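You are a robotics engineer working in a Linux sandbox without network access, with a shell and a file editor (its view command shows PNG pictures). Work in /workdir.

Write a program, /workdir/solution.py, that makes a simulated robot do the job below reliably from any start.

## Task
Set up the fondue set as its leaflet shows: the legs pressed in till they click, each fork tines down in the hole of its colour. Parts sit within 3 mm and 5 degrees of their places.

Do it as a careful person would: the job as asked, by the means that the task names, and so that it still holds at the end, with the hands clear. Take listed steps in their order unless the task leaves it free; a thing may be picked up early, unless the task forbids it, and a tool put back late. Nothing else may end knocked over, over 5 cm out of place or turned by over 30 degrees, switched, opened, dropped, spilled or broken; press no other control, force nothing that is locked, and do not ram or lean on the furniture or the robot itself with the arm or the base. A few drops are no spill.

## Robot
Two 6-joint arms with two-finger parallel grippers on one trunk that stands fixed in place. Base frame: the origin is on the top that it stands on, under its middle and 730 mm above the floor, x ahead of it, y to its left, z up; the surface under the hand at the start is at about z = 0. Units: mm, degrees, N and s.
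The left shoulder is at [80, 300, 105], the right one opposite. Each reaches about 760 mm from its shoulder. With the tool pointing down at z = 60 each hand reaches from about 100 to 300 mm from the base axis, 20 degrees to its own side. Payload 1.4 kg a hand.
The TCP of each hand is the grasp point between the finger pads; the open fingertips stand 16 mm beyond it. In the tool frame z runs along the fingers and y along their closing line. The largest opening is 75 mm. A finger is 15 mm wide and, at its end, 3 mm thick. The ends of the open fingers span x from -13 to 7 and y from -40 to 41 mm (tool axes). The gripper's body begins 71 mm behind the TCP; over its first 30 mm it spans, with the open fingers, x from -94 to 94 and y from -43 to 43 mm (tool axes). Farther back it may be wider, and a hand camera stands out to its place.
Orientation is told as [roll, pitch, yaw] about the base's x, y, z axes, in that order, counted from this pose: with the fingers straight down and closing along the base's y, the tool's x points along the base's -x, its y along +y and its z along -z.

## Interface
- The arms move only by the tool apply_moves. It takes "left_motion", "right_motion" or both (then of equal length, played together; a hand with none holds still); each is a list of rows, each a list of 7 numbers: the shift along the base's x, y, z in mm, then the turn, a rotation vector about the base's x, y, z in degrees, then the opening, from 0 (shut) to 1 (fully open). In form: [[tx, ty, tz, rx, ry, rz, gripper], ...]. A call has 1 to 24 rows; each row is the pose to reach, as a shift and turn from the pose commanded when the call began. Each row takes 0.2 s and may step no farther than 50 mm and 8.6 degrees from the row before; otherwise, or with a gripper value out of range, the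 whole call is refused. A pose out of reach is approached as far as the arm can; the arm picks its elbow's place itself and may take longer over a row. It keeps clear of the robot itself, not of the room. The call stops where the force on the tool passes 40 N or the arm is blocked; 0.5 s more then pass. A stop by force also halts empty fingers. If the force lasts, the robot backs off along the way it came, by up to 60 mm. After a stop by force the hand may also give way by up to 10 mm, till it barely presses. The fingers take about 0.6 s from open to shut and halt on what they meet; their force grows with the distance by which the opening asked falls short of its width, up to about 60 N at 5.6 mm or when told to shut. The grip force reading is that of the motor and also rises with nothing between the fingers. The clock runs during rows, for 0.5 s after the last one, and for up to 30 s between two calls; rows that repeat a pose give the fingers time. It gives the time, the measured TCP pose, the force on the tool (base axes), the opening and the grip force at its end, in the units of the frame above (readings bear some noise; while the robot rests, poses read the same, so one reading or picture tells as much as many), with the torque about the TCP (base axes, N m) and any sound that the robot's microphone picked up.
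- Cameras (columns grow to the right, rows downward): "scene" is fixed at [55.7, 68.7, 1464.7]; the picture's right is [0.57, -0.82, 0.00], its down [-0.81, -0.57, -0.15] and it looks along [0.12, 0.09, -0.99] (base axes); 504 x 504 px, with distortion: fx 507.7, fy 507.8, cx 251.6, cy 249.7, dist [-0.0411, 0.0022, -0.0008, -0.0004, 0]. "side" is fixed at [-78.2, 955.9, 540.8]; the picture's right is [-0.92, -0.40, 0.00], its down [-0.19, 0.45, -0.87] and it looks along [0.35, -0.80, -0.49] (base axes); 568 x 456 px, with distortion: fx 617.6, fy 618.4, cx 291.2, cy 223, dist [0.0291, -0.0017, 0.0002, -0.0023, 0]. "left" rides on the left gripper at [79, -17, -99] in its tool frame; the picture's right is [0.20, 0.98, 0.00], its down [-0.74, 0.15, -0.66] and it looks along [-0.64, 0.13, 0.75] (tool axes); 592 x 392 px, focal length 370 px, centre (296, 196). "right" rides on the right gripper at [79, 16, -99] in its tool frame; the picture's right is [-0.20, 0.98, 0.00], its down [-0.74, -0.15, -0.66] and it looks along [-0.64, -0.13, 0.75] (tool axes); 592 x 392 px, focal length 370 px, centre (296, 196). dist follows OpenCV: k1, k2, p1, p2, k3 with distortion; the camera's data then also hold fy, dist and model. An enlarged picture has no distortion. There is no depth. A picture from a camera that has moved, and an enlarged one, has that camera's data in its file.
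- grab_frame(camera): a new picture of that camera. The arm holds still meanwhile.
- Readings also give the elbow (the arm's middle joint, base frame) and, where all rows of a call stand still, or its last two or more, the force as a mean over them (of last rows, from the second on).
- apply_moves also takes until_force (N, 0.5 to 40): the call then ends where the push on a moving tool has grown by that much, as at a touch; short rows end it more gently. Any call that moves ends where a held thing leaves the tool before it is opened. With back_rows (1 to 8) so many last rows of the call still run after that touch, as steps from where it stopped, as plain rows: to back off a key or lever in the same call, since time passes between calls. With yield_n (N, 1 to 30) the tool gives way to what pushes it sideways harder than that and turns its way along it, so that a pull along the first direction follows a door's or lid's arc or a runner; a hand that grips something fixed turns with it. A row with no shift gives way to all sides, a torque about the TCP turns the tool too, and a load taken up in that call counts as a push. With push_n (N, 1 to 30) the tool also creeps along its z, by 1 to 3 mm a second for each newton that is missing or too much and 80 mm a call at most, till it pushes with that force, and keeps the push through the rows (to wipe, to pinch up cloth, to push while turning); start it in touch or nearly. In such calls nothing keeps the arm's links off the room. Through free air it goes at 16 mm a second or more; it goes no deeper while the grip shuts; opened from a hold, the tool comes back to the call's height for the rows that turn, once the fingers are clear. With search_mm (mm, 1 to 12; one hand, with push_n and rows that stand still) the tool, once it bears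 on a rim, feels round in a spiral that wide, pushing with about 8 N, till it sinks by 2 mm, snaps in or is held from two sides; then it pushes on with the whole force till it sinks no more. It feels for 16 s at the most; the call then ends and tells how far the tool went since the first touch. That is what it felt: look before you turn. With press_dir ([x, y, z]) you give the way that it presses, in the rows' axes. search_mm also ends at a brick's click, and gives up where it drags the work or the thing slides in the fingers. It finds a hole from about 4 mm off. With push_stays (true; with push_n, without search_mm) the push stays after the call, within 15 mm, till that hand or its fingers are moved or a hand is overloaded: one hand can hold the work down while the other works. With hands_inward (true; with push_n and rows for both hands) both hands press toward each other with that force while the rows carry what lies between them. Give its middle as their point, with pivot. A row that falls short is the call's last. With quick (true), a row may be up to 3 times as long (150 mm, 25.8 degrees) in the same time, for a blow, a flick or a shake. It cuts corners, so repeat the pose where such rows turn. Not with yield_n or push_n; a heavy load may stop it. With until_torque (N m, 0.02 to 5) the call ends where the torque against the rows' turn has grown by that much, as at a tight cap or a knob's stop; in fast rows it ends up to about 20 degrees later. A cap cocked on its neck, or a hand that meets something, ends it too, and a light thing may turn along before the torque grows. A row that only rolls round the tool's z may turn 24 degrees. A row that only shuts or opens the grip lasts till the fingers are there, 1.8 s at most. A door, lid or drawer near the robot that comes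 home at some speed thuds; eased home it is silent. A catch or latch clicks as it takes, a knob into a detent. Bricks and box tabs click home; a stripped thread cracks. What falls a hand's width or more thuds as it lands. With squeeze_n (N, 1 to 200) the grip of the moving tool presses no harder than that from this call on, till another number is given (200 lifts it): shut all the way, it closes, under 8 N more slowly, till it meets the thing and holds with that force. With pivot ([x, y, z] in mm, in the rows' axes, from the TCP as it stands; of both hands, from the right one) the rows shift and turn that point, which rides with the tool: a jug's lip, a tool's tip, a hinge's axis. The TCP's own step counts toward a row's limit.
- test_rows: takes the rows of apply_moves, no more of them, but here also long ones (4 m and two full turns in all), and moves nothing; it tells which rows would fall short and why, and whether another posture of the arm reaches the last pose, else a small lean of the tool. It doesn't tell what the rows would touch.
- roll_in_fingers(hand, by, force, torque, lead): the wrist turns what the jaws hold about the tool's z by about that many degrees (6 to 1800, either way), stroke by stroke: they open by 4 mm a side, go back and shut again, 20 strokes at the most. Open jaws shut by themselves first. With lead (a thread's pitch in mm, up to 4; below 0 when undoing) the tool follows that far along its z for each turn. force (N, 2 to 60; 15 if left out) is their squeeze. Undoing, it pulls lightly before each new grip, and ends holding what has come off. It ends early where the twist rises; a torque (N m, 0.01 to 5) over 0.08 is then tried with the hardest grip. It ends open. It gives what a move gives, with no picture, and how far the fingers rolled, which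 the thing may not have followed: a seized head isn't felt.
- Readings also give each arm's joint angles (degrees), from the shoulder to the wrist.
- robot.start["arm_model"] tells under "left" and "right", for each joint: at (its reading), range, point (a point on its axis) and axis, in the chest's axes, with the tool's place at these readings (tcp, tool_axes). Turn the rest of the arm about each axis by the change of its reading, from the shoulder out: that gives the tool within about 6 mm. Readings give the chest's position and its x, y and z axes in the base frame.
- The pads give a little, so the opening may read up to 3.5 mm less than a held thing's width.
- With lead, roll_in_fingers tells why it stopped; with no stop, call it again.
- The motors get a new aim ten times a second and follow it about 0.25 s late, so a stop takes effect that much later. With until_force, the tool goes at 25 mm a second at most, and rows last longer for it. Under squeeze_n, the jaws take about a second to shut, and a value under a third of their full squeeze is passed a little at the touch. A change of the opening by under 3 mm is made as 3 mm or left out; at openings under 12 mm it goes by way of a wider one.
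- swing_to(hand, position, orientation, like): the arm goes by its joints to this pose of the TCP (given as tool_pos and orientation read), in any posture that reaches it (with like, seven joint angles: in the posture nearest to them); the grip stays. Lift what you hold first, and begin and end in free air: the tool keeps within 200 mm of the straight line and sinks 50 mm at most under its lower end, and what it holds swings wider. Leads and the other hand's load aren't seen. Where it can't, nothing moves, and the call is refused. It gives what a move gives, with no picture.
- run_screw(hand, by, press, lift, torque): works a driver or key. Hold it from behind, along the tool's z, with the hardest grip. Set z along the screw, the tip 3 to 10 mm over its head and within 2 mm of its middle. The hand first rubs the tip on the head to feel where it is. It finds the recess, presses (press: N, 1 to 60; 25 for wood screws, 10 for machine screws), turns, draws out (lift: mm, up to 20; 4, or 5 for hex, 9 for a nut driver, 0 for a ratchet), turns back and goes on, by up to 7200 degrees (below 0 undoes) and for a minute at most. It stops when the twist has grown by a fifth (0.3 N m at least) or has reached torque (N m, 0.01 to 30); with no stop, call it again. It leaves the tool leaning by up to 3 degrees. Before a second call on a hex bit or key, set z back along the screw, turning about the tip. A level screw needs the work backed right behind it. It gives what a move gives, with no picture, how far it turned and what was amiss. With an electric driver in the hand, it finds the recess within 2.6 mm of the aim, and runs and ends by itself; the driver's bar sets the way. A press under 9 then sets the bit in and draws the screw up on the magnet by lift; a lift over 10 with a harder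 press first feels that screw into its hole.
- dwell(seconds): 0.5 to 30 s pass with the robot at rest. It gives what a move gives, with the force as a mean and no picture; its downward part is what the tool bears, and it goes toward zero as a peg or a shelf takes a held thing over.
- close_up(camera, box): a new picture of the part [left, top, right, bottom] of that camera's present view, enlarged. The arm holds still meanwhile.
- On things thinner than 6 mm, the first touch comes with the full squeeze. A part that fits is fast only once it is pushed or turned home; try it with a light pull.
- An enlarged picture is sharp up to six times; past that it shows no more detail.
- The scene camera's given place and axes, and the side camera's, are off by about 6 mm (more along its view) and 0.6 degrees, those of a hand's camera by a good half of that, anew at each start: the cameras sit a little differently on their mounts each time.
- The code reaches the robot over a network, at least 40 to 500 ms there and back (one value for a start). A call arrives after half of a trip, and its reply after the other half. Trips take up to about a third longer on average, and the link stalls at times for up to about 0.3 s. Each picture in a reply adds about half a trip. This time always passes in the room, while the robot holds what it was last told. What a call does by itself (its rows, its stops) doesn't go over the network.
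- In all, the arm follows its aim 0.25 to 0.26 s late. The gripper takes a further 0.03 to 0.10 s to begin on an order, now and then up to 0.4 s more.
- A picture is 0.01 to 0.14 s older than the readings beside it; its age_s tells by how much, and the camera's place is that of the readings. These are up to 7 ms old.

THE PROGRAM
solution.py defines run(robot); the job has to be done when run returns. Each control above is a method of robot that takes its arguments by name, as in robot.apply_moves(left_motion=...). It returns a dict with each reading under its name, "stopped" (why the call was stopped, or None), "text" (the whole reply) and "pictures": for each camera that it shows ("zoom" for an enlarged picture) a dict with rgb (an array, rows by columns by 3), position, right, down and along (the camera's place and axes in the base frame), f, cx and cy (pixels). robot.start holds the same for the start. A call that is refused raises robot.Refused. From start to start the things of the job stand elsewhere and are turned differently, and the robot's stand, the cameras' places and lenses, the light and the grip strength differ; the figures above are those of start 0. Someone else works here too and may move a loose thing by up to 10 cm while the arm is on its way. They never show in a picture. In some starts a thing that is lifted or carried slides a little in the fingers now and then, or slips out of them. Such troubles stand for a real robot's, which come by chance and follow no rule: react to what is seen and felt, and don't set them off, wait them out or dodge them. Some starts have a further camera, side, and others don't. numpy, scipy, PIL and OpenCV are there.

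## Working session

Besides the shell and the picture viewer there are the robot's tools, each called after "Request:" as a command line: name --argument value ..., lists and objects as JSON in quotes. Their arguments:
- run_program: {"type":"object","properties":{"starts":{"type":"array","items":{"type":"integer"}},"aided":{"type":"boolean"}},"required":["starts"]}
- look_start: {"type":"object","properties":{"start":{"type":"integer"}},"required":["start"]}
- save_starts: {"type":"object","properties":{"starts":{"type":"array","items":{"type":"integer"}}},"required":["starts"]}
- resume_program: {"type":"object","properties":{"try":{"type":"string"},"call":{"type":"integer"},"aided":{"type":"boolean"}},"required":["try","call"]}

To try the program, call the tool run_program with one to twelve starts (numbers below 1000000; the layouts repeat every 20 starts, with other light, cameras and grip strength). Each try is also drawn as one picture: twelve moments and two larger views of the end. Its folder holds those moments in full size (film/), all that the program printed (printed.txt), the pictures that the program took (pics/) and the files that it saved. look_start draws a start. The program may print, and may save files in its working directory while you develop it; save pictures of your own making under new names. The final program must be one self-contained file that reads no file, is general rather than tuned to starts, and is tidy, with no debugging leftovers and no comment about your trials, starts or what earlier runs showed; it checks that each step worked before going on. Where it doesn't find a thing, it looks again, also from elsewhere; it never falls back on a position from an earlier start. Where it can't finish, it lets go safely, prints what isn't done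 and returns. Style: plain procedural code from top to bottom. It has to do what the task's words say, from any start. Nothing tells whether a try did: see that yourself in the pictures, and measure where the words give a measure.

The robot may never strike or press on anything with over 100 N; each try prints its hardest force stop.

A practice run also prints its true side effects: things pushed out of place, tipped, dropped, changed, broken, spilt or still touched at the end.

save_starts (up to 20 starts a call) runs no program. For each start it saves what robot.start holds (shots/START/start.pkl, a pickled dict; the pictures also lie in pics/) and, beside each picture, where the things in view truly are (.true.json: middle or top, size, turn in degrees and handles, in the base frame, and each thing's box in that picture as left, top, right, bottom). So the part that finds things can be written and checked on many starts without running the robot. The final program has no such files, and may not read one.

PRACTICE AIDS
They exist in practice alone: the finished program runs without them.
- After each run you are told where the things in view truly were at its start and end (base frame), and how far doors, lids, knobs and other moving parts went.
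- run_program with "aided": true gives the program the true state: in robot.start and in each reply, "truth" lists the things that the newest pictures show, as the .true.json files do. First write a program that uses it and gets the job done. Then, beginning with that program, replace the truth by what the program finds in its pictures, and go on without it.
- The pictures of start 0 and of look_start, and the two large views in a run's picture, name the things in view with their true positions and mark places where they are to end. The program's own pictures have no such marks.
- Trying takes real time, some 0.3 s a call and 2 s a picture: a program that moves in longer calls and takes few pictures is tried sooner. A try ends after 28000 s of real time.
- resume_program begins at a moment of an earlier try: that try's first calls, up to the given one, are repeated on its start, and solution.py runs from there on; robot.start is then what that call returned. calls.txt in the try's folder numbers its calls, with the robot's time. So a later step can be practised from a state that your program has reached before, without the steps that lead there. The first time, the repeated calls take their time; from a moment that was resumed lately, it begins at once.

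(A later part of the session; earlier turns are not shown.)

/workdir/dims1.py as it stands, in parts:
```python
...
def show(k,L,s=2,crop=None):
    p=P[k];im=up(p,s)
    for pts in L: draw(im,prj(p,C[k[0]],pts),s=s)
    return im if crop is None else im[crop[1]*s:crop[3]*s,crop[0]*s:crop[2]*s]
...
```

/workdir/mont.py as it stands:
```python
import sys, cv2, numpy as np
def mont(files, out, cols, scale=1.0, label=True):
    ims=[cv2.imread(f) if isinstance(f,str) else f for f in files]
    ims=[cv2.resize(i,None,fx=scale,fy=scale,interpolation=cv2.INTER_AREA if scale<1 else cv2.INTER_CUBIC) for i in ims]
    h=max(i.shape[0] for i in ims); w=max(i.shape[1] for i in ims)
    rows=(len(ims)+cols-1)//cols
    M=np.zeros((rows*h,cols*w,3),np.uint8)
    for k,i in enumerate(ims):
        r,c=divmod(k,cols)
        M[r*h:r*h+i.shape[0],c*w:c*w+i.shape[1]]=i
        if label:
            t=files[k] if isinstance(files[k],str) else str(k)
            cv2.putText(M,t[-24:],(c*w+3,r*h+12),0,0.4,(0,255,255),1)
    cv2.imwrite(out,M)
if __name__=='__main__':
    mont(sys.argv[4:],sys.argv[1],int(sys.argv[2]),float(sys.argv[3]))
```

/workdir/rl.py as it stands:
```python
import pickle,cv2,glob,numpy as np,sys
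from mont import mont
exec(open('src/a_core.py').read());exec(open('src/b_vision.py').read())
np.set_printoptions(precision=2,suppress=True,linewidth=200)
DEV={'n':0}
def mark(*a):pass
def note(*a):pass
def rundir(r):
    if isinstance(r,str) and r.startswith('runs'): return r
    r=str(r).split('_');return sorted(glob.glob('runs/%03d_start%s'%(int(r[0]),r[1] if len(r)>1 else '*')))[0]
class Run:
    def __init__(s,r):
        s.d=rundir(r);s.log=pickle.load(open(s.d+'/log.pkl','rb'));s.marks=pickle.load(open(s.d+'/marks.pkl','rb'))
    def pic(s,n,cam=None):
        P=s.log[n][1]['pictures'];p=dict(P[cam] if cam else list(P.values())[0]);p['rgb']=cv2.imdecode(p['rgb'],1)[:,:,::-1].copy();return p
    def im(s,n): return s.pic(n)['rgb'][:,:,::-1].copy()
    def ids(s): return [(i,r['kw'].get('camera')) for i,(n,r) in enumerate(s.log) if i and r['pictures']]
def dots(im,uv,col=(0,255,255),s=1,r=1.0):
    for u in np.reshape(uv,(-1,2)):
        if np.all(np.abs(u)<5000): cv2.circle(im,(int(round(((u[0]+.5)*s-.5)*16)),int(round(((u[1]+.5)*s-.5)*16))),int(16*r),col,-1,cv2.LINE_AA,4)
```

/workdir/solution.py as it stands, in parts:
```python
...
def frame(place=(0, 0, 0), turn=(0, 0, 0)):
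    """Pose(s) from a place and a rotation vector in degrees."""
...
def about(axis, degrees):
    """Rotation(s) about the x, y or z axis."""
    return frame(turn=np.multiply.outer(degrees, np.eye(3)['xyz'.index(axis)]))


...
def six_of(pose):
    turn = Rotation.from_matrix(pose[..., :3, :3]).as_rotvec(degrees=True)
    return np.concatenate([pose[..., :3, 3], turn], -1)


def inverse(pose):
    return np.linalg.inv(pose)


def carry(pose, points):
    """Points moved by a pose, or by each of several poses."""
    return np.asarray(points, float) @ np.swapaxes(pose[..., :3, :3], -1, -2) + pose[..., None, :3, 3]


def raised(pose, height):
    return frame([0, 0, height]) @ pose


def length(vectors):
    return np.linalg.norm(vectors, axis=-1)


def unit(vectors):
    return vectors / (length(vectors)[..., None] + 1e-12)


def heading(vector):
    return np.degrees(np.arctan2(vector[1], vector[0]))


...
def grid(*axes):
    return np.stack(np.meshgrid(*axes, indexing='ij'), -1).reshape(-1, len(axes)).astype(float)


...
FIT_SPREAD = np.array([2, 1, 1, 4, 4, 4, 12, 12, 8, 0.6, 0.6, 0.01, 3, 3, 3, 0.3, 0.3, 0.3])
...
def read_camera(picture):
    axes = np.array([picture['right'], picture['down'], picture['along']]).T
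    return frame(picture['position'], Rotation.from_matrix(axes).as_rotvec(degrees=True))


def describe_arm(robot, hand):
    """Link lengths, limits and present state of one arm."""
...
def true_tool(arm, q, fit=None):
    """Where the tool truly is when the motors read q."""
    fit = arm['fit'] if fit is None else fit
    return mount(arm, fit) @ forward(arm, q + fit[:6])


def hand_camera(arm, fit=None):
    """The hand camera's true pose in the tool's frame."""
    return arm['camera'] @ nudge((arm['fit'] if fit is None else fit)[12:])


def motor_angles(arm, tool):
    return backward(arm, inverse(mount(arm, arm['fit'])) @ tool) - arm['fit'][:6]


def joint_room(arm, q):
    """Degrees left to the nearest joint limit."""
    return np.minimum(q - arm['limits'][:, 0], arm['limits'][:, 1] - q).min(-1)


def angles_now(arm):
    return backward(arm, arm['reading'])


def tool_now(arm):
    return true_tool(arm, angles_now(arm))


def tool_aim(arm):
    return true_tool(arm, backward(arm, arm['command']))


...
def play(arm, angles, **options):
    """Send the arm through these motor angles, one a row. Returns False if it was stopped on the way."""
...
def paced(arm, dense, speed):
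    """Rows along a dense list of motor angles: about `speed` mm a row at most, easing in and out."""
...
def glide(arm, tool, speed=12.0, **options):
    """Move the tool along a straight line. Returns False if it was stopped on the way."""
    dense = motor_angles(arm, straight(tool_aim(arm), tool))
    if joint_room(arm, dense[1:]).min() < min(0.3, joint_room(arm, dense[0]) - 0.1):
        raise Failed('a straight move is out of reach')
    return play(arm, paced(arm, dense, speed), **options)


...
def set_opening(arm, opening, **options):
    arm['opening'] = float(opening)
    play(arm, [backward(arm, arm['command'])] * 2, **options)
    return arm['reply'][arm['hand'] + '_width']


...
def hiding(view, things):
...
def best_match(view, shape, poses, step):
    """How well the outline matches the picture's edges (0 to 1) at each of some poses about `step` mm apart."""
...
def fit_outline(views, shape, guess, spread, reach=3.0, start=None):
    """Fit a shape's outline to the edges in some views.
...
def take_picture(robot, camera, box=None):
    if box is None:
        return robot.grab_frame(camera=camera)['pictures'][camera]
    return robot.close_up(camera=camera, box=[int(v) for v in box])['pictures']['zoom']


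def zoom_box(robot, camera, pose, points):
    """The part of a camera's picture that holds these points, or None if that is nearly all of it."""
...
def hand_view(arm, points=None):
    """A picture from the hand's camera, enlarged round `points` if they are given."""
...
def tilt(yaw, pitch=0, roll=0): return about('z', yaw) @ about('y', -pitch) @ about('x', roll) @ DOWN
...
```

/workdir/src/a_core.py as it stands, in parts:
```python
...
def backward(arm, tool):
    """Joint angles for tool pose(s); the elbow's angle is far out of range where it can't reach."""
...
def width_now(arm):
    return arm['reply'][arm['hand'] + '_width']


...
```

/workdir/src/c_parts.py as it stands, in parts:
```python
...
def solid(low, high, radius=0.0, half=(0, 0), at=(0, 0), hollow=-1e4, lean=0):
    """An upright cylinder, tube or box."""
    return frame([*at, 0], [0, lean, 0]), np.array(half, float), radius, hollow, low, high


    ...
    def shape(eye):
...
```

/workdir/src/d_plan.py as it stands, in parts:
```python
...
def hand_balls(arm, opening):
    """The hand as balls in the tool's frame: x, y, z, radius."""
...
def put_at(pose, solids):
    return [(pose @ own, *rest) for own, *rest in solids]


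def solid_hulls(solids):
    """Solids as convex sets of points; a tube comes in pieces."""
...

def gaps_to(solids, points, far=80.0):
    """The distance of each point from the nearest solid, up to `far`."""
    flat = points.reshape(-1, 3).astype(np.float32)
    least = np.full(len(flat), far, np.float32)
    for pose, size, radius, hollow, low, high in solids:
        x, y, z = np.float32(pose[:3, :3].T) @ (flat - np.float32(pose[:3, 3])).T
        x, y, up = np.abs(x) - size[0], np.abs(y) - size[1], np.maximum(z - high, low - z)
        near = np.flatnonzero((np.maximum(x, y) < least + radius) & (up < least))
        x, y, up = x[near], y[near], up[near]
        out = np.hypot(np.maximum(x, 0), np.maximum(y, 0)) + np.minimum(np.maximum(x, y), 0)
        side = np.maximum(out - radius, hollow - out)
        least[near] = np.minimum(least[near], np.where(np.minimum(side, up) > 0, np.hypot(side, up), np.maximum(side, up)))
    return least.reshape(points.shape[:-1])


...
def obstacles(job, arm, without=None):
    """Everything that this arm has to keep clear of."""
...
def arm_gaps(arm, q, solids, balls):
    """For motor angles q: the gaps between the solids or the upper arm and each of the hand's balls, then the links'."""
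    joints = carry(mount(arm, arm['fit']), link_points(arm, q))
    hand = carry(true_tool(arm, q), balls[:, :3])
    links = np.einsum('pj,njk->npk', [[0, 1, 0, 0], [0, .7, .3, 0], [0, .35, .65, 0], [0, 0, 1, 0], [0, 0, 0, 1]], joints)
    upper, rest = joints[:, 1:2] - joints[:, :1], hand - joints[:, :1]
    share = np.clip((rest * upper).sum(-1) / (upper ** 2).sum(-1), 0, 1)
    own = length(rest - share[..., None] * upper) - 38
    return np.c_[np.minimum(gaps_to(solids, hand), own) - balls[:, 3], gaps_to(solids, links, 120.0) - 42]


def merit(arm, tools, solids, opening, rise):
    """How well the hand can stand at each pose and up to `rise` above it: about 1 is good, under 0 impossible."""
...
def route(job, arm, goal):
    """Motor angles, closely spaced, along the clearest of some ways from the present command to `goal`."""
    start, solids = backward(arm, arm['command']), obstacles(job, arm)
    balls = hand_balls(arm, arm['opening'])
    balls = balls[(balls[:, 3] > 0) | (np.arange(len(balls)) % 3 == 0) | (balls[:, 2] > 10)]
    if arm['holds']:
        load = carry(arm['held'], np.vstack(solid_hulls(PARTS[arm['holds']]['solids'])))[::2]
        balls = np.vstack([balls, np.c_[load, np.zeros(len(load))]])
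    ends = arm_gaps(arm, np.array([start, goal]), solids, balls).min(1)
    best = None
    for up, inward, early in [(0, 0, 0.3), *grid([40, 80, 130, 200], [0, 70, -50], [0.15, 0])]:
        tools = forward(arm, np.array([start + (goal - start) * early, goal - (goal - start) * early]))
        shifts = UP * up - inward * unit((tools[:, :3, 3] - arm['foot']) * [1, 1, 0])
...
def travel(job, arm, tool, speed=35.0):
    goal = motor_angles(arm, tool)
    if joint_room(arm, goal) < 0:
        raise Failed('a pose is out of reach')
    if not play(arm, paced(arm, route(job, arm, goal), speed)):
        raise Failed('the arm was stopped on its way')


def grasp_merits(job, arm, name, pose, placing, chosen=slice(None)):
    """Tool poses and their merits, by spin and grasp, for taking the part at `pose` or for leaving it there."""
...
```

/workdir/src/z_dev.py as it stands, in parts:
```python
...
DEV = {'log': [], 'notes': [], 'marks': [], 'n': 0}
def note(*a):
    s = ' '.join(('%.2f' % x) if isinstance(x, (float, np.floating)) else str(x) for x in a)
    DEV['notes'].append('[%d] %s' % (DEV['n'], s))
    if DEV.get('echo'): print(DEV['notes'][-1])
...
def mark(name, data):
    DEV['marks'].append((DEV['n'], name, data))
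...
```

```bash
cd /workdir && cat > src/e_look.py <<'E'


# ------------------------------------------------------------------ looking with the hands

def viewpoint(job, arm, target, wish, room=2.0):
    """A reachable, clear tool pose from which the camera sees `target`, near the wished yaw, pitch, roll and distance."""
    offsets = grid([0, -15, 15, -35, 35], [0, 6, 12, 20, 30, 40, -8], [0, -12, 12], [0, 30, 70, -30])
    yaw, pitch, roll, distance = (np.array(wish, float) + offsets).T
    turns = about('z', heading(target - arm['foot'])) @ about('y', -pitch) @ about('x', roll) @ tilt(yaw)
    cameras = turns @ hand_camera(arm)
    tools = frame(target - cameras[:, :3, :3] @ unit(np.array([0, -0.22, 1])) * distance[:, None] - cameras[:, :3, 3]) @ turns
    q = motor_angles(arm, tools)
    able = np.flatnonzero(joint_room(arm, q) > 3)
    if len(able):
        able = able[arm_gaps(arm, q[able], obstacles(job, arm), hand_balls(arm, arm['opening'])).min(1) > room]
    if not len(able):
        return None
    return tools[able[length(offsets[able] / [15, 6, 8, 20]).argmin()]]


def hiding_things(job, arm, view, without=None):
    """The view with the places masked out where known things hide what lies behind them."""
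    poses = dict(job['things'], **{other['holds']: tool_now(other) @ other['held'] for other in job['arms'] if other['holds']})
    return hiding(view, [hull for name, pose in poses.items() if name != without
                         for hull in solid_hulls(put_at(pose, PARTS[name]['solids']))])


def base_in(job, view, doubt):
    """The base's pose as it appears in a view whose direction may be off by `doubt` degrees."""
    step = 0.6 if doubt > 3 else 0.3
    turns = np.arange(-doubt, doubt + 0.01, step)
    poses = view['pose'] @ frame(turn=grid(turns, turns, np.arange(-(doubt // 2), doubt // 2 + 1) * 1.5)) @ inverse(view['pose']) @ job['base']
    pose = poses[best_match(view, base_shape, poses, step * 4).argmax()]
    for reach in (min(doubt, 5), 1.5):
        pose, quality, information = fit_outline([view], base_shape, pose, [doubt] * 3 + [doubt / 2.5] * 3, reach)
    return pose, quality, information


def calibrate(job, arm, wishes):
    """Look at the base from several sides and fit the arm's model to what the camera sees."""
    floor = np.diag([0.4, 0.4, 0.3, 0.1, 0.1, 0.1]) ** 2

    def misses(fit):
        return np.concatenate([weight @ six_of(inverse(base) @ true_tool(arm, q, fit) @ hand_camera(arm, fit) @ seen)
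                               for q, seen, base, weight in arm['sights']] + [fit / FIT_SPREAD])

    for wish in wishes:
        known = len(arm['sights'])
        tool = viewpoint(job, arm, carry(job['base'], [[0, -40, 45]])[0], wish, 45 if known < 2 else 25)
        if tool is None:
            continue
        travel(job, arm, tool)
        view = hand_view(arm)
        pose, quality, information = base_in(job, view, 12 if known < 1 else 8 if known < 3 else 3)
        note('calibrate', arm['hand'], wish, quality, six_of(inverse(job['base']) @ pose))  # dbg
        if quality > 0.7:
            weight = np.linalg.cholesky(np.linalg.inv(np.linalg.inv(information + np.eye(6) * 0.01) + floor)).T
            arm['sights'].append((view['angles'], inverse(view['pose']) @ pose, job['base'], weight))
            arm['fit'] = least_squares(misses, arm['fit']).x
    note('fit', arm['fit'], misses(arm['fit'])[:-18].reshape(-1, 6).std(0))  # dbg
    mark('arm', {k: v for k, v in arm.items() if k not in ('robot', 'reply')})  # dbg
    return len(arm['sights'])


def part_in(job, arm, views, name, guess, doubt):
    """A standing or lying part's pose in the newest views, and how well its outline fits."""
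    part, views = PARTS[name], [hiding_things(job, arm, view, name) for view in views]
    steps = np.arange(-doubt, doubt + 0.1, 1.5)
    spins = {'lid': np.arange(0, 45, 7.5), 'pot': np.arange(-6, 7, 2)}.get(part['kind'], [0])
    poses = (frame(grid(steps, steps, [0]))[:, None] @ guess @ about('z', spins)).reshape(-1, 4, 4)
    pose = poses[best_match(views[-1], part['shape'], poses, 1.5).argmax()]
    axes = frame(carry(pose, [[0, 0, part['grasps'][0][0][2, 3]]])[0])
    pose, quality, _ = fit_outline(views, part['shape'], pose, [4, 4, 1, 0.3, 0.3, 4], 2.5, axes)
    return pose, quality


def held_in(arm, views, doubt):
    """Where the held part sits in the fingers, and how well its outline fits."""
    part, tool = PARTS[arm['holds']], views[-1]['tool']
    pose, quality, _ = fit_outline(views, part['shape'], tool @ arm['held'], np.array([1, 0.4, 1, 0.5, 2, 0.5]) * doubt, 2.5, tool)
    note('held', arm['holds'], quality, six_of(inverse(tool) @ pose @ inverse(arm['held'])))  # dbg
    return inverse(tool) @ pose, quality
E
cat > src/g_steps.py <<'E'


# ------------------------------------------------------------------ taking and placing

def choose_grasp(job, arm, name, goal):
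    """The grasp that serves best both where the part is and at `goal`, as a tool pose in the part's frame."""
    tools, taking = grasp_merits(job, arm, name, job['things'][name], False)
    leaving = grasp_merits(job, arm, name, goal, True)[1].max(0)
    least = np.minimum(taking, leaving)
    value = np.where(least > 0, least + 0.3 * (taking + leaving) - [cost for _, cost in PARTS[name]['grasps']], -9)
    best = np.unravel_index(value.argmax(), value.shape)
    note('grasp', name, best, taking[best], leaving[best[1]])  # dbg
    return inverse(job['things'][name]) @ tools[best] if value[best] > -9 else None


def unspun(name, pose, like):
    """The pose of a round part, turned about its own axis to agree with `like`."""
    if len(PARTS[name]['spins']) < 3:
        return pose
    return pose @ about('z', heading((inverse(pose) @ like)[:2, 0]))


def take(job, arm, name, grasp):
    part, pose = PARTS[name], job['things'][name]
    arm['opening'] = part['opening']
    travel(job, arm, raised(pose @ grasp, part['rise'] + 15))
    for height, doubt in ((part['rise'] - 15, 12), (0, 3)):
        seen, quality = part_in(job, arm, [hand_view(arm)], name, pose, doubt)
        note('part', name, quality, six_of(inverse(pose) @ seen)[:3], seen[:3, 3])  # dbg
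        grasp = inverse(seen) @ unspun(name, seen, pose) @ grasp
        job['things'][name] = pose = seen
        glide(arm, raised(pose @ grasp, height), 8)
    side(job, tool_now(arm)[:3, 3])  # dbg
    width = set_opening(arm, 0, squeeze_n=part.get('squeeze', 200))
    arm.update(holds=name, held=inverse(tool_now(arm)) @ job['things'].pop(name), opening=0.0)
    arm['held'] = frame([0, -(arm['held'] @ grasp)[1, 3], 0]) @ arm['held']
    glide(arm, raised(tool_aim(arm), part['rise']), 10)
    arm['held'], quality = held_in(arm, [hand_view(arm)], 2)
    side(job, (tool_now(arm) @ arm['held'])[:3, 3] + [0, 0, 20])  # dbg


def leave(job, arm, name, goal):
    part = PARTS[name]
    targets = goal @ part['spins']
    value = merit(arm, targets @ inverse(arm['held']), obstacles(job, arm), part['width'] + 8, part['entry'] + 20)
    target = targets[value.argmax()]
    travel(job, arm, raised(target @ inverse(arm['held']), part['entry'] + 20))
    shift = np.eye(4)
    for height in (part['entry'] + 3, part['entry'] + 3, 0):
        view = hand_view(arm)
        arm['held'], quality = held_in(arm, [view], 1)
        pose, quality, _ = fit_outline([hiding_things(job, arm, view)], base_shape, job['base'], [1, 1, 0.7, 0.2, 0.2, 0.2], 2.5)
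        shift = pose @ inverse(job['base'])
        note('base', quality, six_of(inverse(job['base']) @ pose), 'off', six_of(inverse(shift @ target) @ view['tool'] @ arm['held']))  # dbg
        if height == 0: side(job, goal[:3, 3] + [0, 0, 20])  # dbg
        glide(arm, raised(shift @ target @ inverse(arm['held']), height), 5)
    note('down', six_of(inverse(shift @ target) @ tool_now(arm) @ arm['held']))  # dbg
    for k in range(8 if part['kind'] == 'leg' else 0 if name == 'tin' else 2):
        glide(arm, raised(tool_aim(arm), -2), 3)
        note('down', six_of(inverse(shift @ target) @ tool_now(arm) @ arm['held']))  # dbg
        if 'click' in arm['reply']['text']: break
    side(job, goal[:3, 3] + [0, 0, 20])  # dbg
    arm['command'] = arm['reading']
    set_opening(arm, part['width'] + 10)
    arm.update(holds=None)
    job['things'][name] = target
    glide(arm, raised(tool_aim(arm), part['rise']), 10)
    hand_view(arm)
E
cat > e2.py <<'E'
def side(job, place, size=45):
    robot = job['robot']
    if 'side' in robot.start['pictures']:
        take_picture(robot, 'side', zoom_box(robot, 'side', read_camera(robot.start['pictures']['side']), grid([-size, size], [-size, size], [-size, size]) + place))
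def true_job(robot):
    th = robot.start['truth']; T = {t['name']: t for t in th}
    b = np.mean([t['centre'] for t in th if t['name'] == 'stand leg'], 0)[:2] + [135, -240]
    arms = [describe_arm(robot, h) for h in (('left', 'right') if b[1] > 0 else ('right', 'left'))]
    base = frame([b[0] + 60, b[1] + 22, 0]); things = {}
    for k, n in dict(cup='burner cup', tin='fuel tin', lid='burner lid', ring='pot ring', pot='fondue pot').items():
        t = T[n]; things[k] = frame([*t['centre'][:2], t['foot_top_z'][0]], [0, 0, t['yaw'] + 90])
    for k in range(3): things[f'leg {k+1}'] = frame([b[0] - 135, b[1] + 190 + 50 * k, 12])
    for k, c in enumerate(('yellow', 'blue', 'red', 'green')): things[c + ' fork'] = frame([b[0] - 59 + 89, b[1] - 175 - 42 * k, 27], [0, -90, 0])
    return dict(robot=robot, arms=arms, base=base, board=base, things=things, stands=[solid(0, 32, half=(16, 70), at=(b[0] - 135, b[1] + 240))])
def run(robot):
    job = true_job(robot); arm = job['arms'][0]
    for a in job['arms']:
        q0 = angles_now(a); q1 = np.array([q0[0], 0, 85, 80, 90, 0.]); q2 = q1.copy(); q2[0] = 100 * np.sign(a['foot'][1])
        play(a, paced(a, np.vstack([np.linspace(q0, q1, 20), np.linspace(q1, q2, 30)]), 45))
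    cam = read_camera(robot.start['pictures']['scene'])
    for x in (210, 510):
        for y in (-450, -150, 150, 450):
            take_picture(robot, 'scene', zoom_box(robot, 'scene', cam, grid([x - 190, x + 190], [y - 190, y + 190], [20])))
    calibrate(job, arm, [(0, 5, 0, 260), (50, 10, 0, 260), (100, 10, 0, 230), (-50, 10, 0, 250), (-100, 10, 0, 230), (0, 25, 0, 300), (0, 8, -25, 230), (0, 20, 15, 230), (0, 0, 0, 190)])
    for name, part in list(PARTS.items())[:8]:
        goal = raised(job['base'] @ part['goal'], 7 if name == 'tin' else 0)
        grasp = choose_grasp(job, arm, name, goal)
        take(job, arm, name, grasp)
        leave(job, arm, name, goal)
        note('truth', [(t['name'], t['centre'], t['tilt']) for t in DEV.get('truth', []) if t['name'].split()[-1] == part['kind']])
E
cat > mk.sh <<'E'
#!/bin/bash
cd /workdir; cat src/[a-x]_*.py "$@" src/z_dev.py > solution.py && python3 -m py_compile solution.py && wc -l solution.py
E
chmod +x mk.sh; python3 - <<'E'
s=open('/workdir/src/d_plan.py').read()
s=s.replace("    balls = hand_balls(arm, arm['opening'])\n    balls = balls[","    balls = hand_balls(arm, max(arm['opening'], width_now(arm) * bool(arm['holds'])))\n    balls = balls[")
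open('/workdir/src/d_plan.py','w').write(s)
E
./mk.sh e2.py
```

```text
968 solution.py
```

Request:
run_program --starts '[0]' --aided true

```text
start 0: the program ran to its end; ended at 54 s after 44 calls; force stops 0; side effects: fondue fuel is still touched; picture: runs/007_start0/film.png
truly, at the start (base frame, mm): burner cup middle [216.0, 369.0, 24.0], turned -105.0 degrees; fuel tin middle [250.0, 259.0, 25.0], turned 123.0 degrees; burner lid middle [115.0, 86.0, 15.0], turned -47.0 degrees; pot ring middle [425.0, -5.0, 16.0], turned -90.0 degrees; fondue pot middle [389.0, 504.0, 41.0], turned -96.0 degrees; fondue fork middle [261.0, -19.0, 27.0], turned -90.0 degrees; fondue fork middle [261.0, 65.0, 27.0], turned -90.0 degrees; fondue fork middle [261.0, -61.0, 27.0], turned -90.0 degrees; fondue fork middle [261.0, 23.0, 27.0], turned -90.0 degrees; stand leg middle [185.0, 530.0, 60.0], turned -90.0 degrees; stand leg middle [185.0, 480.0, 60.0], turned -90.0 degrees; stand leg middle [185.0, 430.0, 60.0], turned -90.0 degrees; fondue base middle [384.0, 240.0, 45.0], turned -90.0 degrees; teal t-shirt middle [338.0, -211.0, 32.0], its own corners (two of the hem, then the upper outer ends) [[259.0, -215.0, 1.0], [331.0, -207.0, 1.0], [387.0, -309.0, 1.0], [283.0, -134.0, 1.0]], the middle of its top edge [422.0, -233.0, 5.0], 20% lying open; grey work board middle [320.0, 240.0, 16.0], turned -90.0 degrees; fondue set leaflet middle [598.0, 224.0, 133.0], turned -90.0 degrees
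truly, at the end (base frame, mm): burner cup middle [379.0, 264.0, 42.0], turned -110.0 degrees; fuel tin middle [250.0, 259.0, 69.0], turned 123.0 degrees; burner lid middle [115.0, 86.0, 15.0], turned -47.0 degrees; pot ring middle [425.0, -5.0, 16.0], turned -90.0 degrees; fondue pot middle [389.0, 504.0, 41.0], turned -96.0 degrees; fondue fork middle [261.0, -19.0, 27.0], turned -90.0 degrees; fondue fork middle [261.0, 65.0, 27.0], turned -90.0 degrees; fondue fork middle [261.0, -61.0, 27.0], turned -90.0 degrees; fondue fork middle [261.0, 23.0, 27.0], turned -90.0 degrees; stand leg middle [185.0, 530.0, 60.0], turned -90.0 degrees; stand leg middle [185.0, 480.0, 60.0], turned -90.0 degrees; stand leg middle [185.0, 430.0, 60.0], turned -90.0 degrees; grey work board middle [320.0, 240.0, 16.0], turned -90.0 degrees; fondue base middle [384.0, 240.0, 45.0], turned -90.0 degrees; fondue set leaflet middle [598.0, 224.0, 133.0], turned -90.0 degrees
  ret = _var(a, axis=axis, dtype=dtype, out=out, ddof=ddof,
  arrmean = um.true_divide(arrmean, div, out=arrmean,
  ret = um.true_divide(
Traceback (most recent call last):
  File "solution.py", line 962, in run
    _run(Spy(robot))
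    ~~~~^^^^^^^^^^^^
  File "solution.py", line 926, in run
    leave(job, arm, name, goal)
    ~~~~~^^^^^^^^^^^^^^^^^^^^^^
  File "solution.py", line 876, in leave
    travel(job, arm, raised(target @ inverse(arm['held']), part['entry'] + 20))
    ~~~~~~^^^^^^^^^^^^^^^^^^^^^^^^^^^^^^^^^^^^^^^^^^^^^^^^^^^^^^^^^^^^^^^^^^^^^
  File "solution.py", line 735, in travel
    raise Failed('a pose is out of reach')
<run_path>.Failed: a pose is out of reach
```

```bash
cd /workdir; cut -c1-230 runs/007_start0/notes.txt | head -80; grep -n "^def \|^# ---" solution.py | wc -l; wc -l src/*
```

```text
[1] play left 22 5.10 at [ 24.6  23.1 207.9] lag [12.98 -2.4   1.23] F [-0.3, -2.9, 2.3] w 74.90 0.00  left hand out of reach, approached as far as the arm can: row 22 (row 22: the arm would meet the robot's body; short by 12.0 mm
[2] play right 22 10.20 at [  12.  -575.2  207.1] lag [ 0.41 -0.83  0.44] F [-0.2, 0.2, 0.0] w 74.90 0.00  
[10] fit [0. 0. 0. 0. 0. 0. 0. 0. 0. 0. 0. 0. 0. 0. 0. 0. 0. 0.] [nan nan nan nan nan nan]
[10] grasp cup (np.int64(1), np.int64(0)) 0.93 0.99
[10] route 504.73 ends [-39.1   25.46] tried 0 0 0.30
[11] play left 19 18.10 at [215.6 369.8  94.9] lag [-0.5   0.81 -2.17] F [2.8, 2.1, 2.6] w 69.80 0.10  
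[12] part cup 0.54 [-0.17  3.89  0.21] [216.85 372.8   10.21]
[13] play left 6 20.40 at [216.3 373.8  66.2] lag [-0.65  1.01 -1.07] F [-0.6, -1.3, 1.4] w 69.80 0.00  
[14] part cup 0.59 [-0.88 -0.08  0.21] [215.98 372.95  10.41]
[15] play left 6 22.70 at [215.5 373.7  35.2] lag [-0.53  0.79 -2.28] F [-1.4, -0.5, 0.7] w 69.80 0.10  
[17] play left 2 24.30 at [215.5 373.2  35.3] lag [-0.53  0.29 -2.18] F [-2.7, -0.5, 0.1] w 49.90 59.90 {'squeeze_n': 200} 
[18] play left 7 26.40 at [215.9 373.6  79.2] lag [-0.13  0.69 -3.28] F [-0.9, -1.1, -2.1] w 49.90 59.90  
[19] held cup 0.54 [ 0.03  0.67 -0.18 -0.26 -0.68  0.01]
[20] route 253.34 ends [23.64 21.6 ] tried 40.00 0.00 0.15
[21] play left 10 29.80 at [379.8 262.6  78.4] lag [ 0.32  1.18 -2.32] F [-2.5, 1.5, -0.1] w 49.90 60.00  
[22] held cup 0.54 [ 0.11 -0.05 -0.23 -0.02  0.25  0.  ]
[22] base 0.29 [ 0.62  1.99  0.27 -0.01  0.   -0.05] off [ 0.13 -1.12 27.   -0.21  0.02 -0.19]
[23] play left 5 31.90 at [378.8 264.5  62.5] lag [-1.43  1.05 -1.27] F [-3.3, 0.2, -1.2] w 49.90 60.20  
[24] held cup 0.52 [ 0.19 -0.01 -0.29  0.    0.1  -0.  ]
[24] base 0.11 [ 0.2  -0.17  1.14 -0.11 -0.05 -0.02] off [-1.82  2.13 10.43 -0.15  0.27 -0.09]
[25] play left 2 33.30 at [378.8 262.5  61.8] lag [-1.17  1.16 -2.56] F [1.1, 0.5, -0.3] w 49.90 59.90  
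[26] held cup 0.52 [ 0.   -0.01 -0.    0.03 -0.01 -0.  ]
[26] base 0.21 [ 0.38  1.78 -0.23  0.01 -0.02 -0.09] off [-0.39 -1.26 11.26 -0.06  0.02 -0.13]
[28] play left 5 35.70 at [379.1 264.1  52.1] lag [-1.08  0.9   1.12] F [4.8, -1.3, 10.3] w 49.90 60.30  
[28] down [-1.27  0.49  1.12  0.03 -0.13  0.07]
[29] play left 2 36.80 at [379.1 264.2  51.8] lag [-1.08  1.    2.82] F [3.5, -1.0, 12.8] w 49.90 60.20  
[29] down [-1.31  0.59  0.82  0.03 -0.13  0.17]
[30] play left 2 37.90 at [378.8 263.8  51.3] lag [-1.38  0.6   4.32] F [-2.2, 0.5, 14.2] w 49.90 59.90  
[30] down [-1.36  0.08  0.32 -0.03 -0.34  0.06]
[32] play left 2 40.30 at [379.2 263.7  53. ] lag [ 0.4 -0.1  1.7] F [-0.7, 0.7, 0.3] w 62.00 0.00  
[33] play left 7 42.50 at [378.7 263.6  89.5] lag [-0.1 -0.2 -6.8] F [4.1, 0.0, -1.4] w 62.00 0.00  
[34] truth [('burner cup', [379.0, 264.0, 42.0], 0)]
[34] grasp tin (np.int64(13), np.int64(0)) 0.99 0.99
[34] route 130.83 ends [25.16 42.4 ] tried 0 0 0.30
[35] play left 6 45.00 at [251.3 258.5 103.1] lag [ 1.2  -0.47 -4.97] F [1.7, 0.1, 1.6] w 58.90 0.00  
[36] part tin 0.53 [-0.7   2.32 -0.47] [251.85 257.43   9.53]
[37] play left 6 47.30 at [252.  257.4  72. ] lag [ 0.1  -0.02 -5.6 ] F [-0.3, 1.0, 2.1] w 58.90 0.10  
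[38] part tin 0.60 [ 1.07 -1.19  1.35] [250.3  257.86  10.88]
[39] play left 6 49.50 at [251.4 257.9  43.7] lag [ 1.06  0.03 -5.25] F [-0.8, 0.6, 2.8] w 58.90 0.00  
[41] play left 2 51.10 at [251.3 257.9  43.4] lag [ 0.96  0.03 -5.55] F [0.1, 1.1, 1.1] w 41.30 60.40 {'squeeze_n': 200} 
[42] play left 7 53.20 at [251.7 258.2  87.2] lag [ 1.36  0.33 -6.75] F [-0.6, -0.6, -2.6] w 41.30 60.10  
[43] held tin 0.66 [ 0.22  0.58  1.02 -0.2  -1.54  0.03]
[44] Traceback (most recent call last):
  File "solution.py", line 962, in run
    _run(Spy(robot))
    ~~~~^^^^^^^^^^^^
  File "solution.py", line 926, in run
    leave(job, arm, name, goal)
    ~~~~~^^^^^^^^^^^^^^^^^^^^^^
  File "solution.py", line 876, in leave
    travel(job, arm, raised(target @ inverse(arm['held']), part['entry'] + 20))
    ~~~~~~^^^^^^^^^^^^^^^^^^^^^^^^^^^^^^^^^^^^^^^^^^^^^^^^^^^^^^^^^^^^^^^^^^^^^
  File "solution.py", line 735, in travel
    raise Failed('a pose is out of reach')
<run_path>.Failed: a pose is out of reach

103
  264 src/a_core.py
  193 src/b_vision.py
  126 src/c_parts.py
  164 src/d_plan.py
   82 src/e_look.py
   68 src/g_steps.py
   41 src/z_dev.py
  938 total
```

```bash
cd /workdir && cat > show.py <<'E'
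# usage: show.py run cols scale ids...   (ids may be a-b ranges); draws the last fit of each shape on each picture
from rl import *
R=Run(sys.argv[1]);cols=int(sys.argv[2]);sc=float(sys.argv[3]);have=dict(R.ids());ids=[];plain=False;crop=None
for a in sys.argv[4:]:
    if a=='plain': plain=True
    elif a.startswith('crop='): crop=list(map(int,a[5:].split(',')))
    elif a.startswith('cam='): ids=[i for i in ids if have[i] in a[4:].split(',')]
    elif '-' in a: lo,hi=map(int,a.split('-'));ids+=[i for i in have if lo<=i<=hi]
    else: ids.append(int(a))
ims=[]
for n in ids:
    im=cv2.resize(R.im(n),None,fx=sc,fy=sc,interpolation=cv2.INTER_CUBIC if sc>=1 else cv2.INTER_AREA);fits={}
    for _,k,d in R.marks:
        if k=='fit':
            for f in d:
                if f[0]==n: fits[f[4]]=f
    t=str(n)
    for name,f in fits.items():
        if not plain: dots(im,f[1][f[2]>0],(0,255,0) if name=='base_shape' else (255,0,255),sc,0.8)
        t+=' %s %.2f'%(name[:4],f[5])
    if crop: im=im[int(crop[1]*sc):int(crop[3]*sc),int(crop[0]*sc):int(crop[2]*sc)].copy()
    cv2.putText(im,t,(3,im.shape[0]-5),0,0.45,(0,0,0),3);cv2.putText(im,t,(3,im.shape[0]-5),0,0.45,(0,255,255),1);ims.append(im)
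mont(ims,'v/a.png',cols,1,False);print(ids)
E
python3 show.py 7 3 0.9 12 14 16 19 22 26 27 31 34 36 40 43
```

```text
[12, 14, 16, 19, 22, 26, 27, 31, 34, 36, 40, 43]
```

View /workdir/v/a.png

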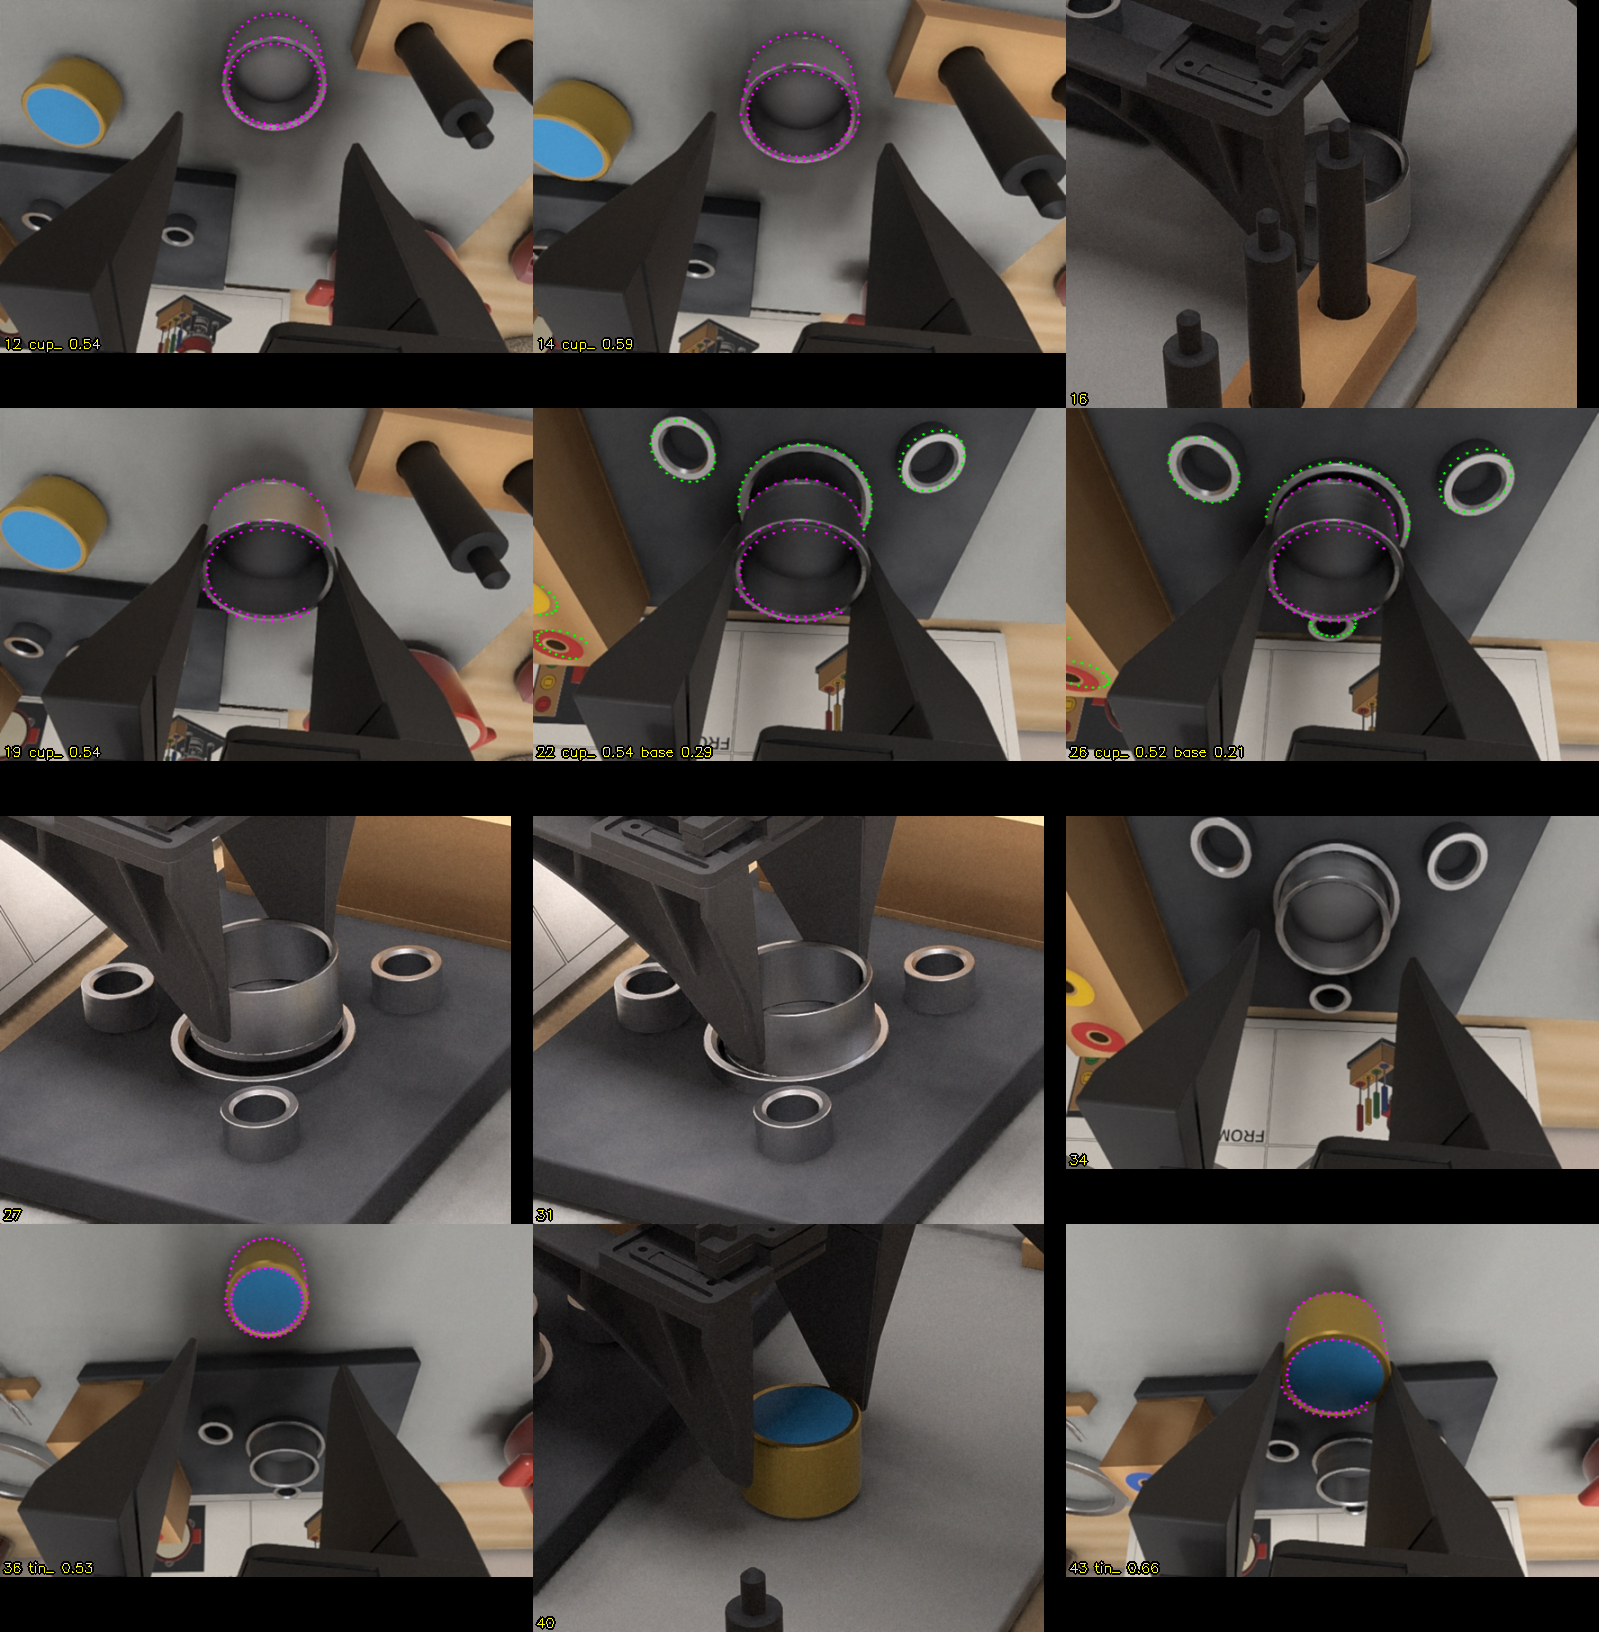

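```bash
cd /workdir && python3 - <<'E'
s=open('src/d_plan.py').read()
s=s.replace("def gaps_to(solids, points, far=80.0):","def gaps_to(solids, points, far=110.0):").replace("gaps_to(solids, links, 120.0)","gaps_to(solids, links)")
open('src/d_plan.py','w').write(s)
s=open('src/g_steps.py').read()
s=s.replace("    arm['command'] = arm['reading']\n","")
s=s.replace("    set_opening(arm, part['width'] + 10)\n","    glide(arm, tool_now(arm), 5)\n    set_opening(arm, part['width'] + 10)\n")
s=s.replace("    value = merit(arm, targets @ inverse(arm['held']), obstacles(job, arm), part['width'] + 8, part['entry'] + 20)\n","    value = merit(arm, raised(targets, 2) @ inverse(arm['held']), obstacles(job, arm), part['width'] + 8, part['entry'] + 20)\n    note('place merit', value.max())\n")
open('src/g_steps.py','w').write(s)
s=open('e2.py').read()
s=s.replace("q2[0] = 100 * np.sign(a['foot'][1])","q2[0] = 100 * np.sign(a['foot'][1]) * a['sign']")
s=s.replace("    for name, part in list(PARTS.items())[:8]:","""    rng = np.random.default_rng(0); P = frame(job['base'][:3, 3] + [0, 0, 125]) @ tilt(0, 15)
    travel(job, arm, P)
    def lag(): return (arm['reading'][:3, 3] - arm['command'][:3, 3])
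    def err(): return (tool_now(arm)[:3, 3] - P[:3, 3])
    for trial in range(6):
        glide(arm, frame([*rng.normal(0, 4, 2), 15]) @ P, 8); glide(arm, P, 5 if trial < 3 else 2); out = [err()]
        play(arm, [backward(arm, arm['command'])] * 4); out.append(err())
        for k in range(4):
            aim = frame(-err() * (0.5 if trial % 2 else 1)) @ tool_aim(arm)
            play(arm, [motor_angles(arm, aim)] * (1 if trial % 3 else 4)); out.append(err())
        note('FINE', trial, *out)
    for name, part in list(PARTS.items())[:8]:""")
open('e2.py','w').write(s)
E
./mk.sh e2.py
```

```text
980 solution.py
```

Request:
run_program --starts '[0]' --aided true

```text
start 0: the program ran to its end; ended at 183 s after 131 calls; force stops 0; side effects: none; picture: runs/008_start0/film.png
truly, at the start (base frame, mm): burner cup middle [216.0, 369.0, 24.0], turned -105.0 degrees; fuel tin middle [250.0, 259.0, 25.0], turned 123.0 degrees; burner lid middle [115.0, 86.0, 15.0], turned -47.0 degrees; pot ring middle [425.0, -5.0, 16.0], turned -90.0 degrees; fondue pot middle [389.0, 504.0, 41.0], turned -96.0 degrees; fondue fork middle [261.0, -19.0, 27.0], turned -90.0 degrees; fondue fork middle [261.0, 65.0, 27.0], turned -90.0 degrees; fondue fork middle [261.0, -61.0, 27.0], turned -90.0 degrees; fondue fork middle [261.0, 23.0, 27.0], turned -90.0 degrees; stand leg middle [185.0, 530.0, 60.0], turned -90.0 degrees; stand leg middle [185.0, 480.0, 60.0], turned -90.0 degrees; stand leg middle [185.0, 430.0, 60.0], turned -90.0 degrees; fondue base middle [384.0, 240.0, 45.0], turned -90.0 degrees; teal t-shirt middle [338.0, -211.0, 32.0], its own corners (two of the hem, then the upper outer ends) [[259.0, -215.0, 1.0], [331.0, -207.0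, 1.0], [387.0, -309.0, 1.0], [283.0, -134.0, 1.0]], the middle of its top edge [422.0, -233.0, 5.0], 20% lying open; grey work board middle [320.0, 240.0, 16.0], turned -90.0 degrees; fondue set leaflet middle [598.0, 224.0, 133.0], turned -90.0 degrees
truly, at the end (base frame, mm): burner cup middle [379.0, 266.0, 42.0], turned -100.0 degrees; fuel tin middle [380.0, 267.0, 47.0], turned 130.0 degrees; burner lid middle [227.0, 100.0, 35.0], turned -16.0 degrees; pot ring middle [425.0, -5.0, 16.0], turned -90.0 degrees; fondue pot middle [389.0, 504.0, 41.0], turned -96.0 degrees; fondue fork middle [261.0, -19.0, 27.0], turned -90.0 degrees; fondue fork middle [261.0, 62.0, 27.0], turned -91.0 degrees; fondue fork middle [261.0, -61.0, 27.0], turned -90.0 degrees; fondue fork middle [261.0, 23.0, 27.0], turned -90.0 degrees; stand leg middle [185.0, 530.0, 60.0], turned -90.0 degrees; stand leg middle [185.0, 480.0, 60.0], turned -90.0 degrees; stand leg middle [185.0, 430.0, 60.0], turned -90.0 degrees; fondue base middle [384.0, 240.0, 45.0], turned -90.0 degrees; grey work board middle [320.0, 240.0, 16.0], turned -90.0 degrees; fondue set leaflet middle [598.0, 224.0, 133.0], turned -90.0 degrees; teal t-shirt middle [338.0, -211.0, 32.0], its own corners (two of the hem, then the upper outer ends) [[259.0, -215.0, 1.0], [331.0, -207.0, 1.0], [387.0, -309.0, 1.0], [283.0, -134.0, 1.0]], the middle of its top edge [422.0, -233.0, 5.0], 20% lying open
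Traceback (most recent call last):
  File "solution.py", line 974, in run
    _run(Spy(robot))
    ~~~~^^^^^^^^^^^^
  File "solution.py", line 938, in run
    leave(job, arm, name, goal)
    ~~~~~^^^^^^^^^^^^^^^^^^^^^^
  File "solution.py", line 877, in leave
    travel(job, arm, raised(target @ inverse(arm['held']), part['entry'] + 20))
    ~~~~~~^^^^^^^^^^^^^^^^^^^^^^^^^^^^^^^^^^^^^^^^^^^^^^^^^^^^^^^^^^^^^^^^^^^^^
  File "solution.py", line 737, in travel
    raise Failed('the arm was stopped on its way')
<run_path>.Failed: the arm was stopped on its way
```

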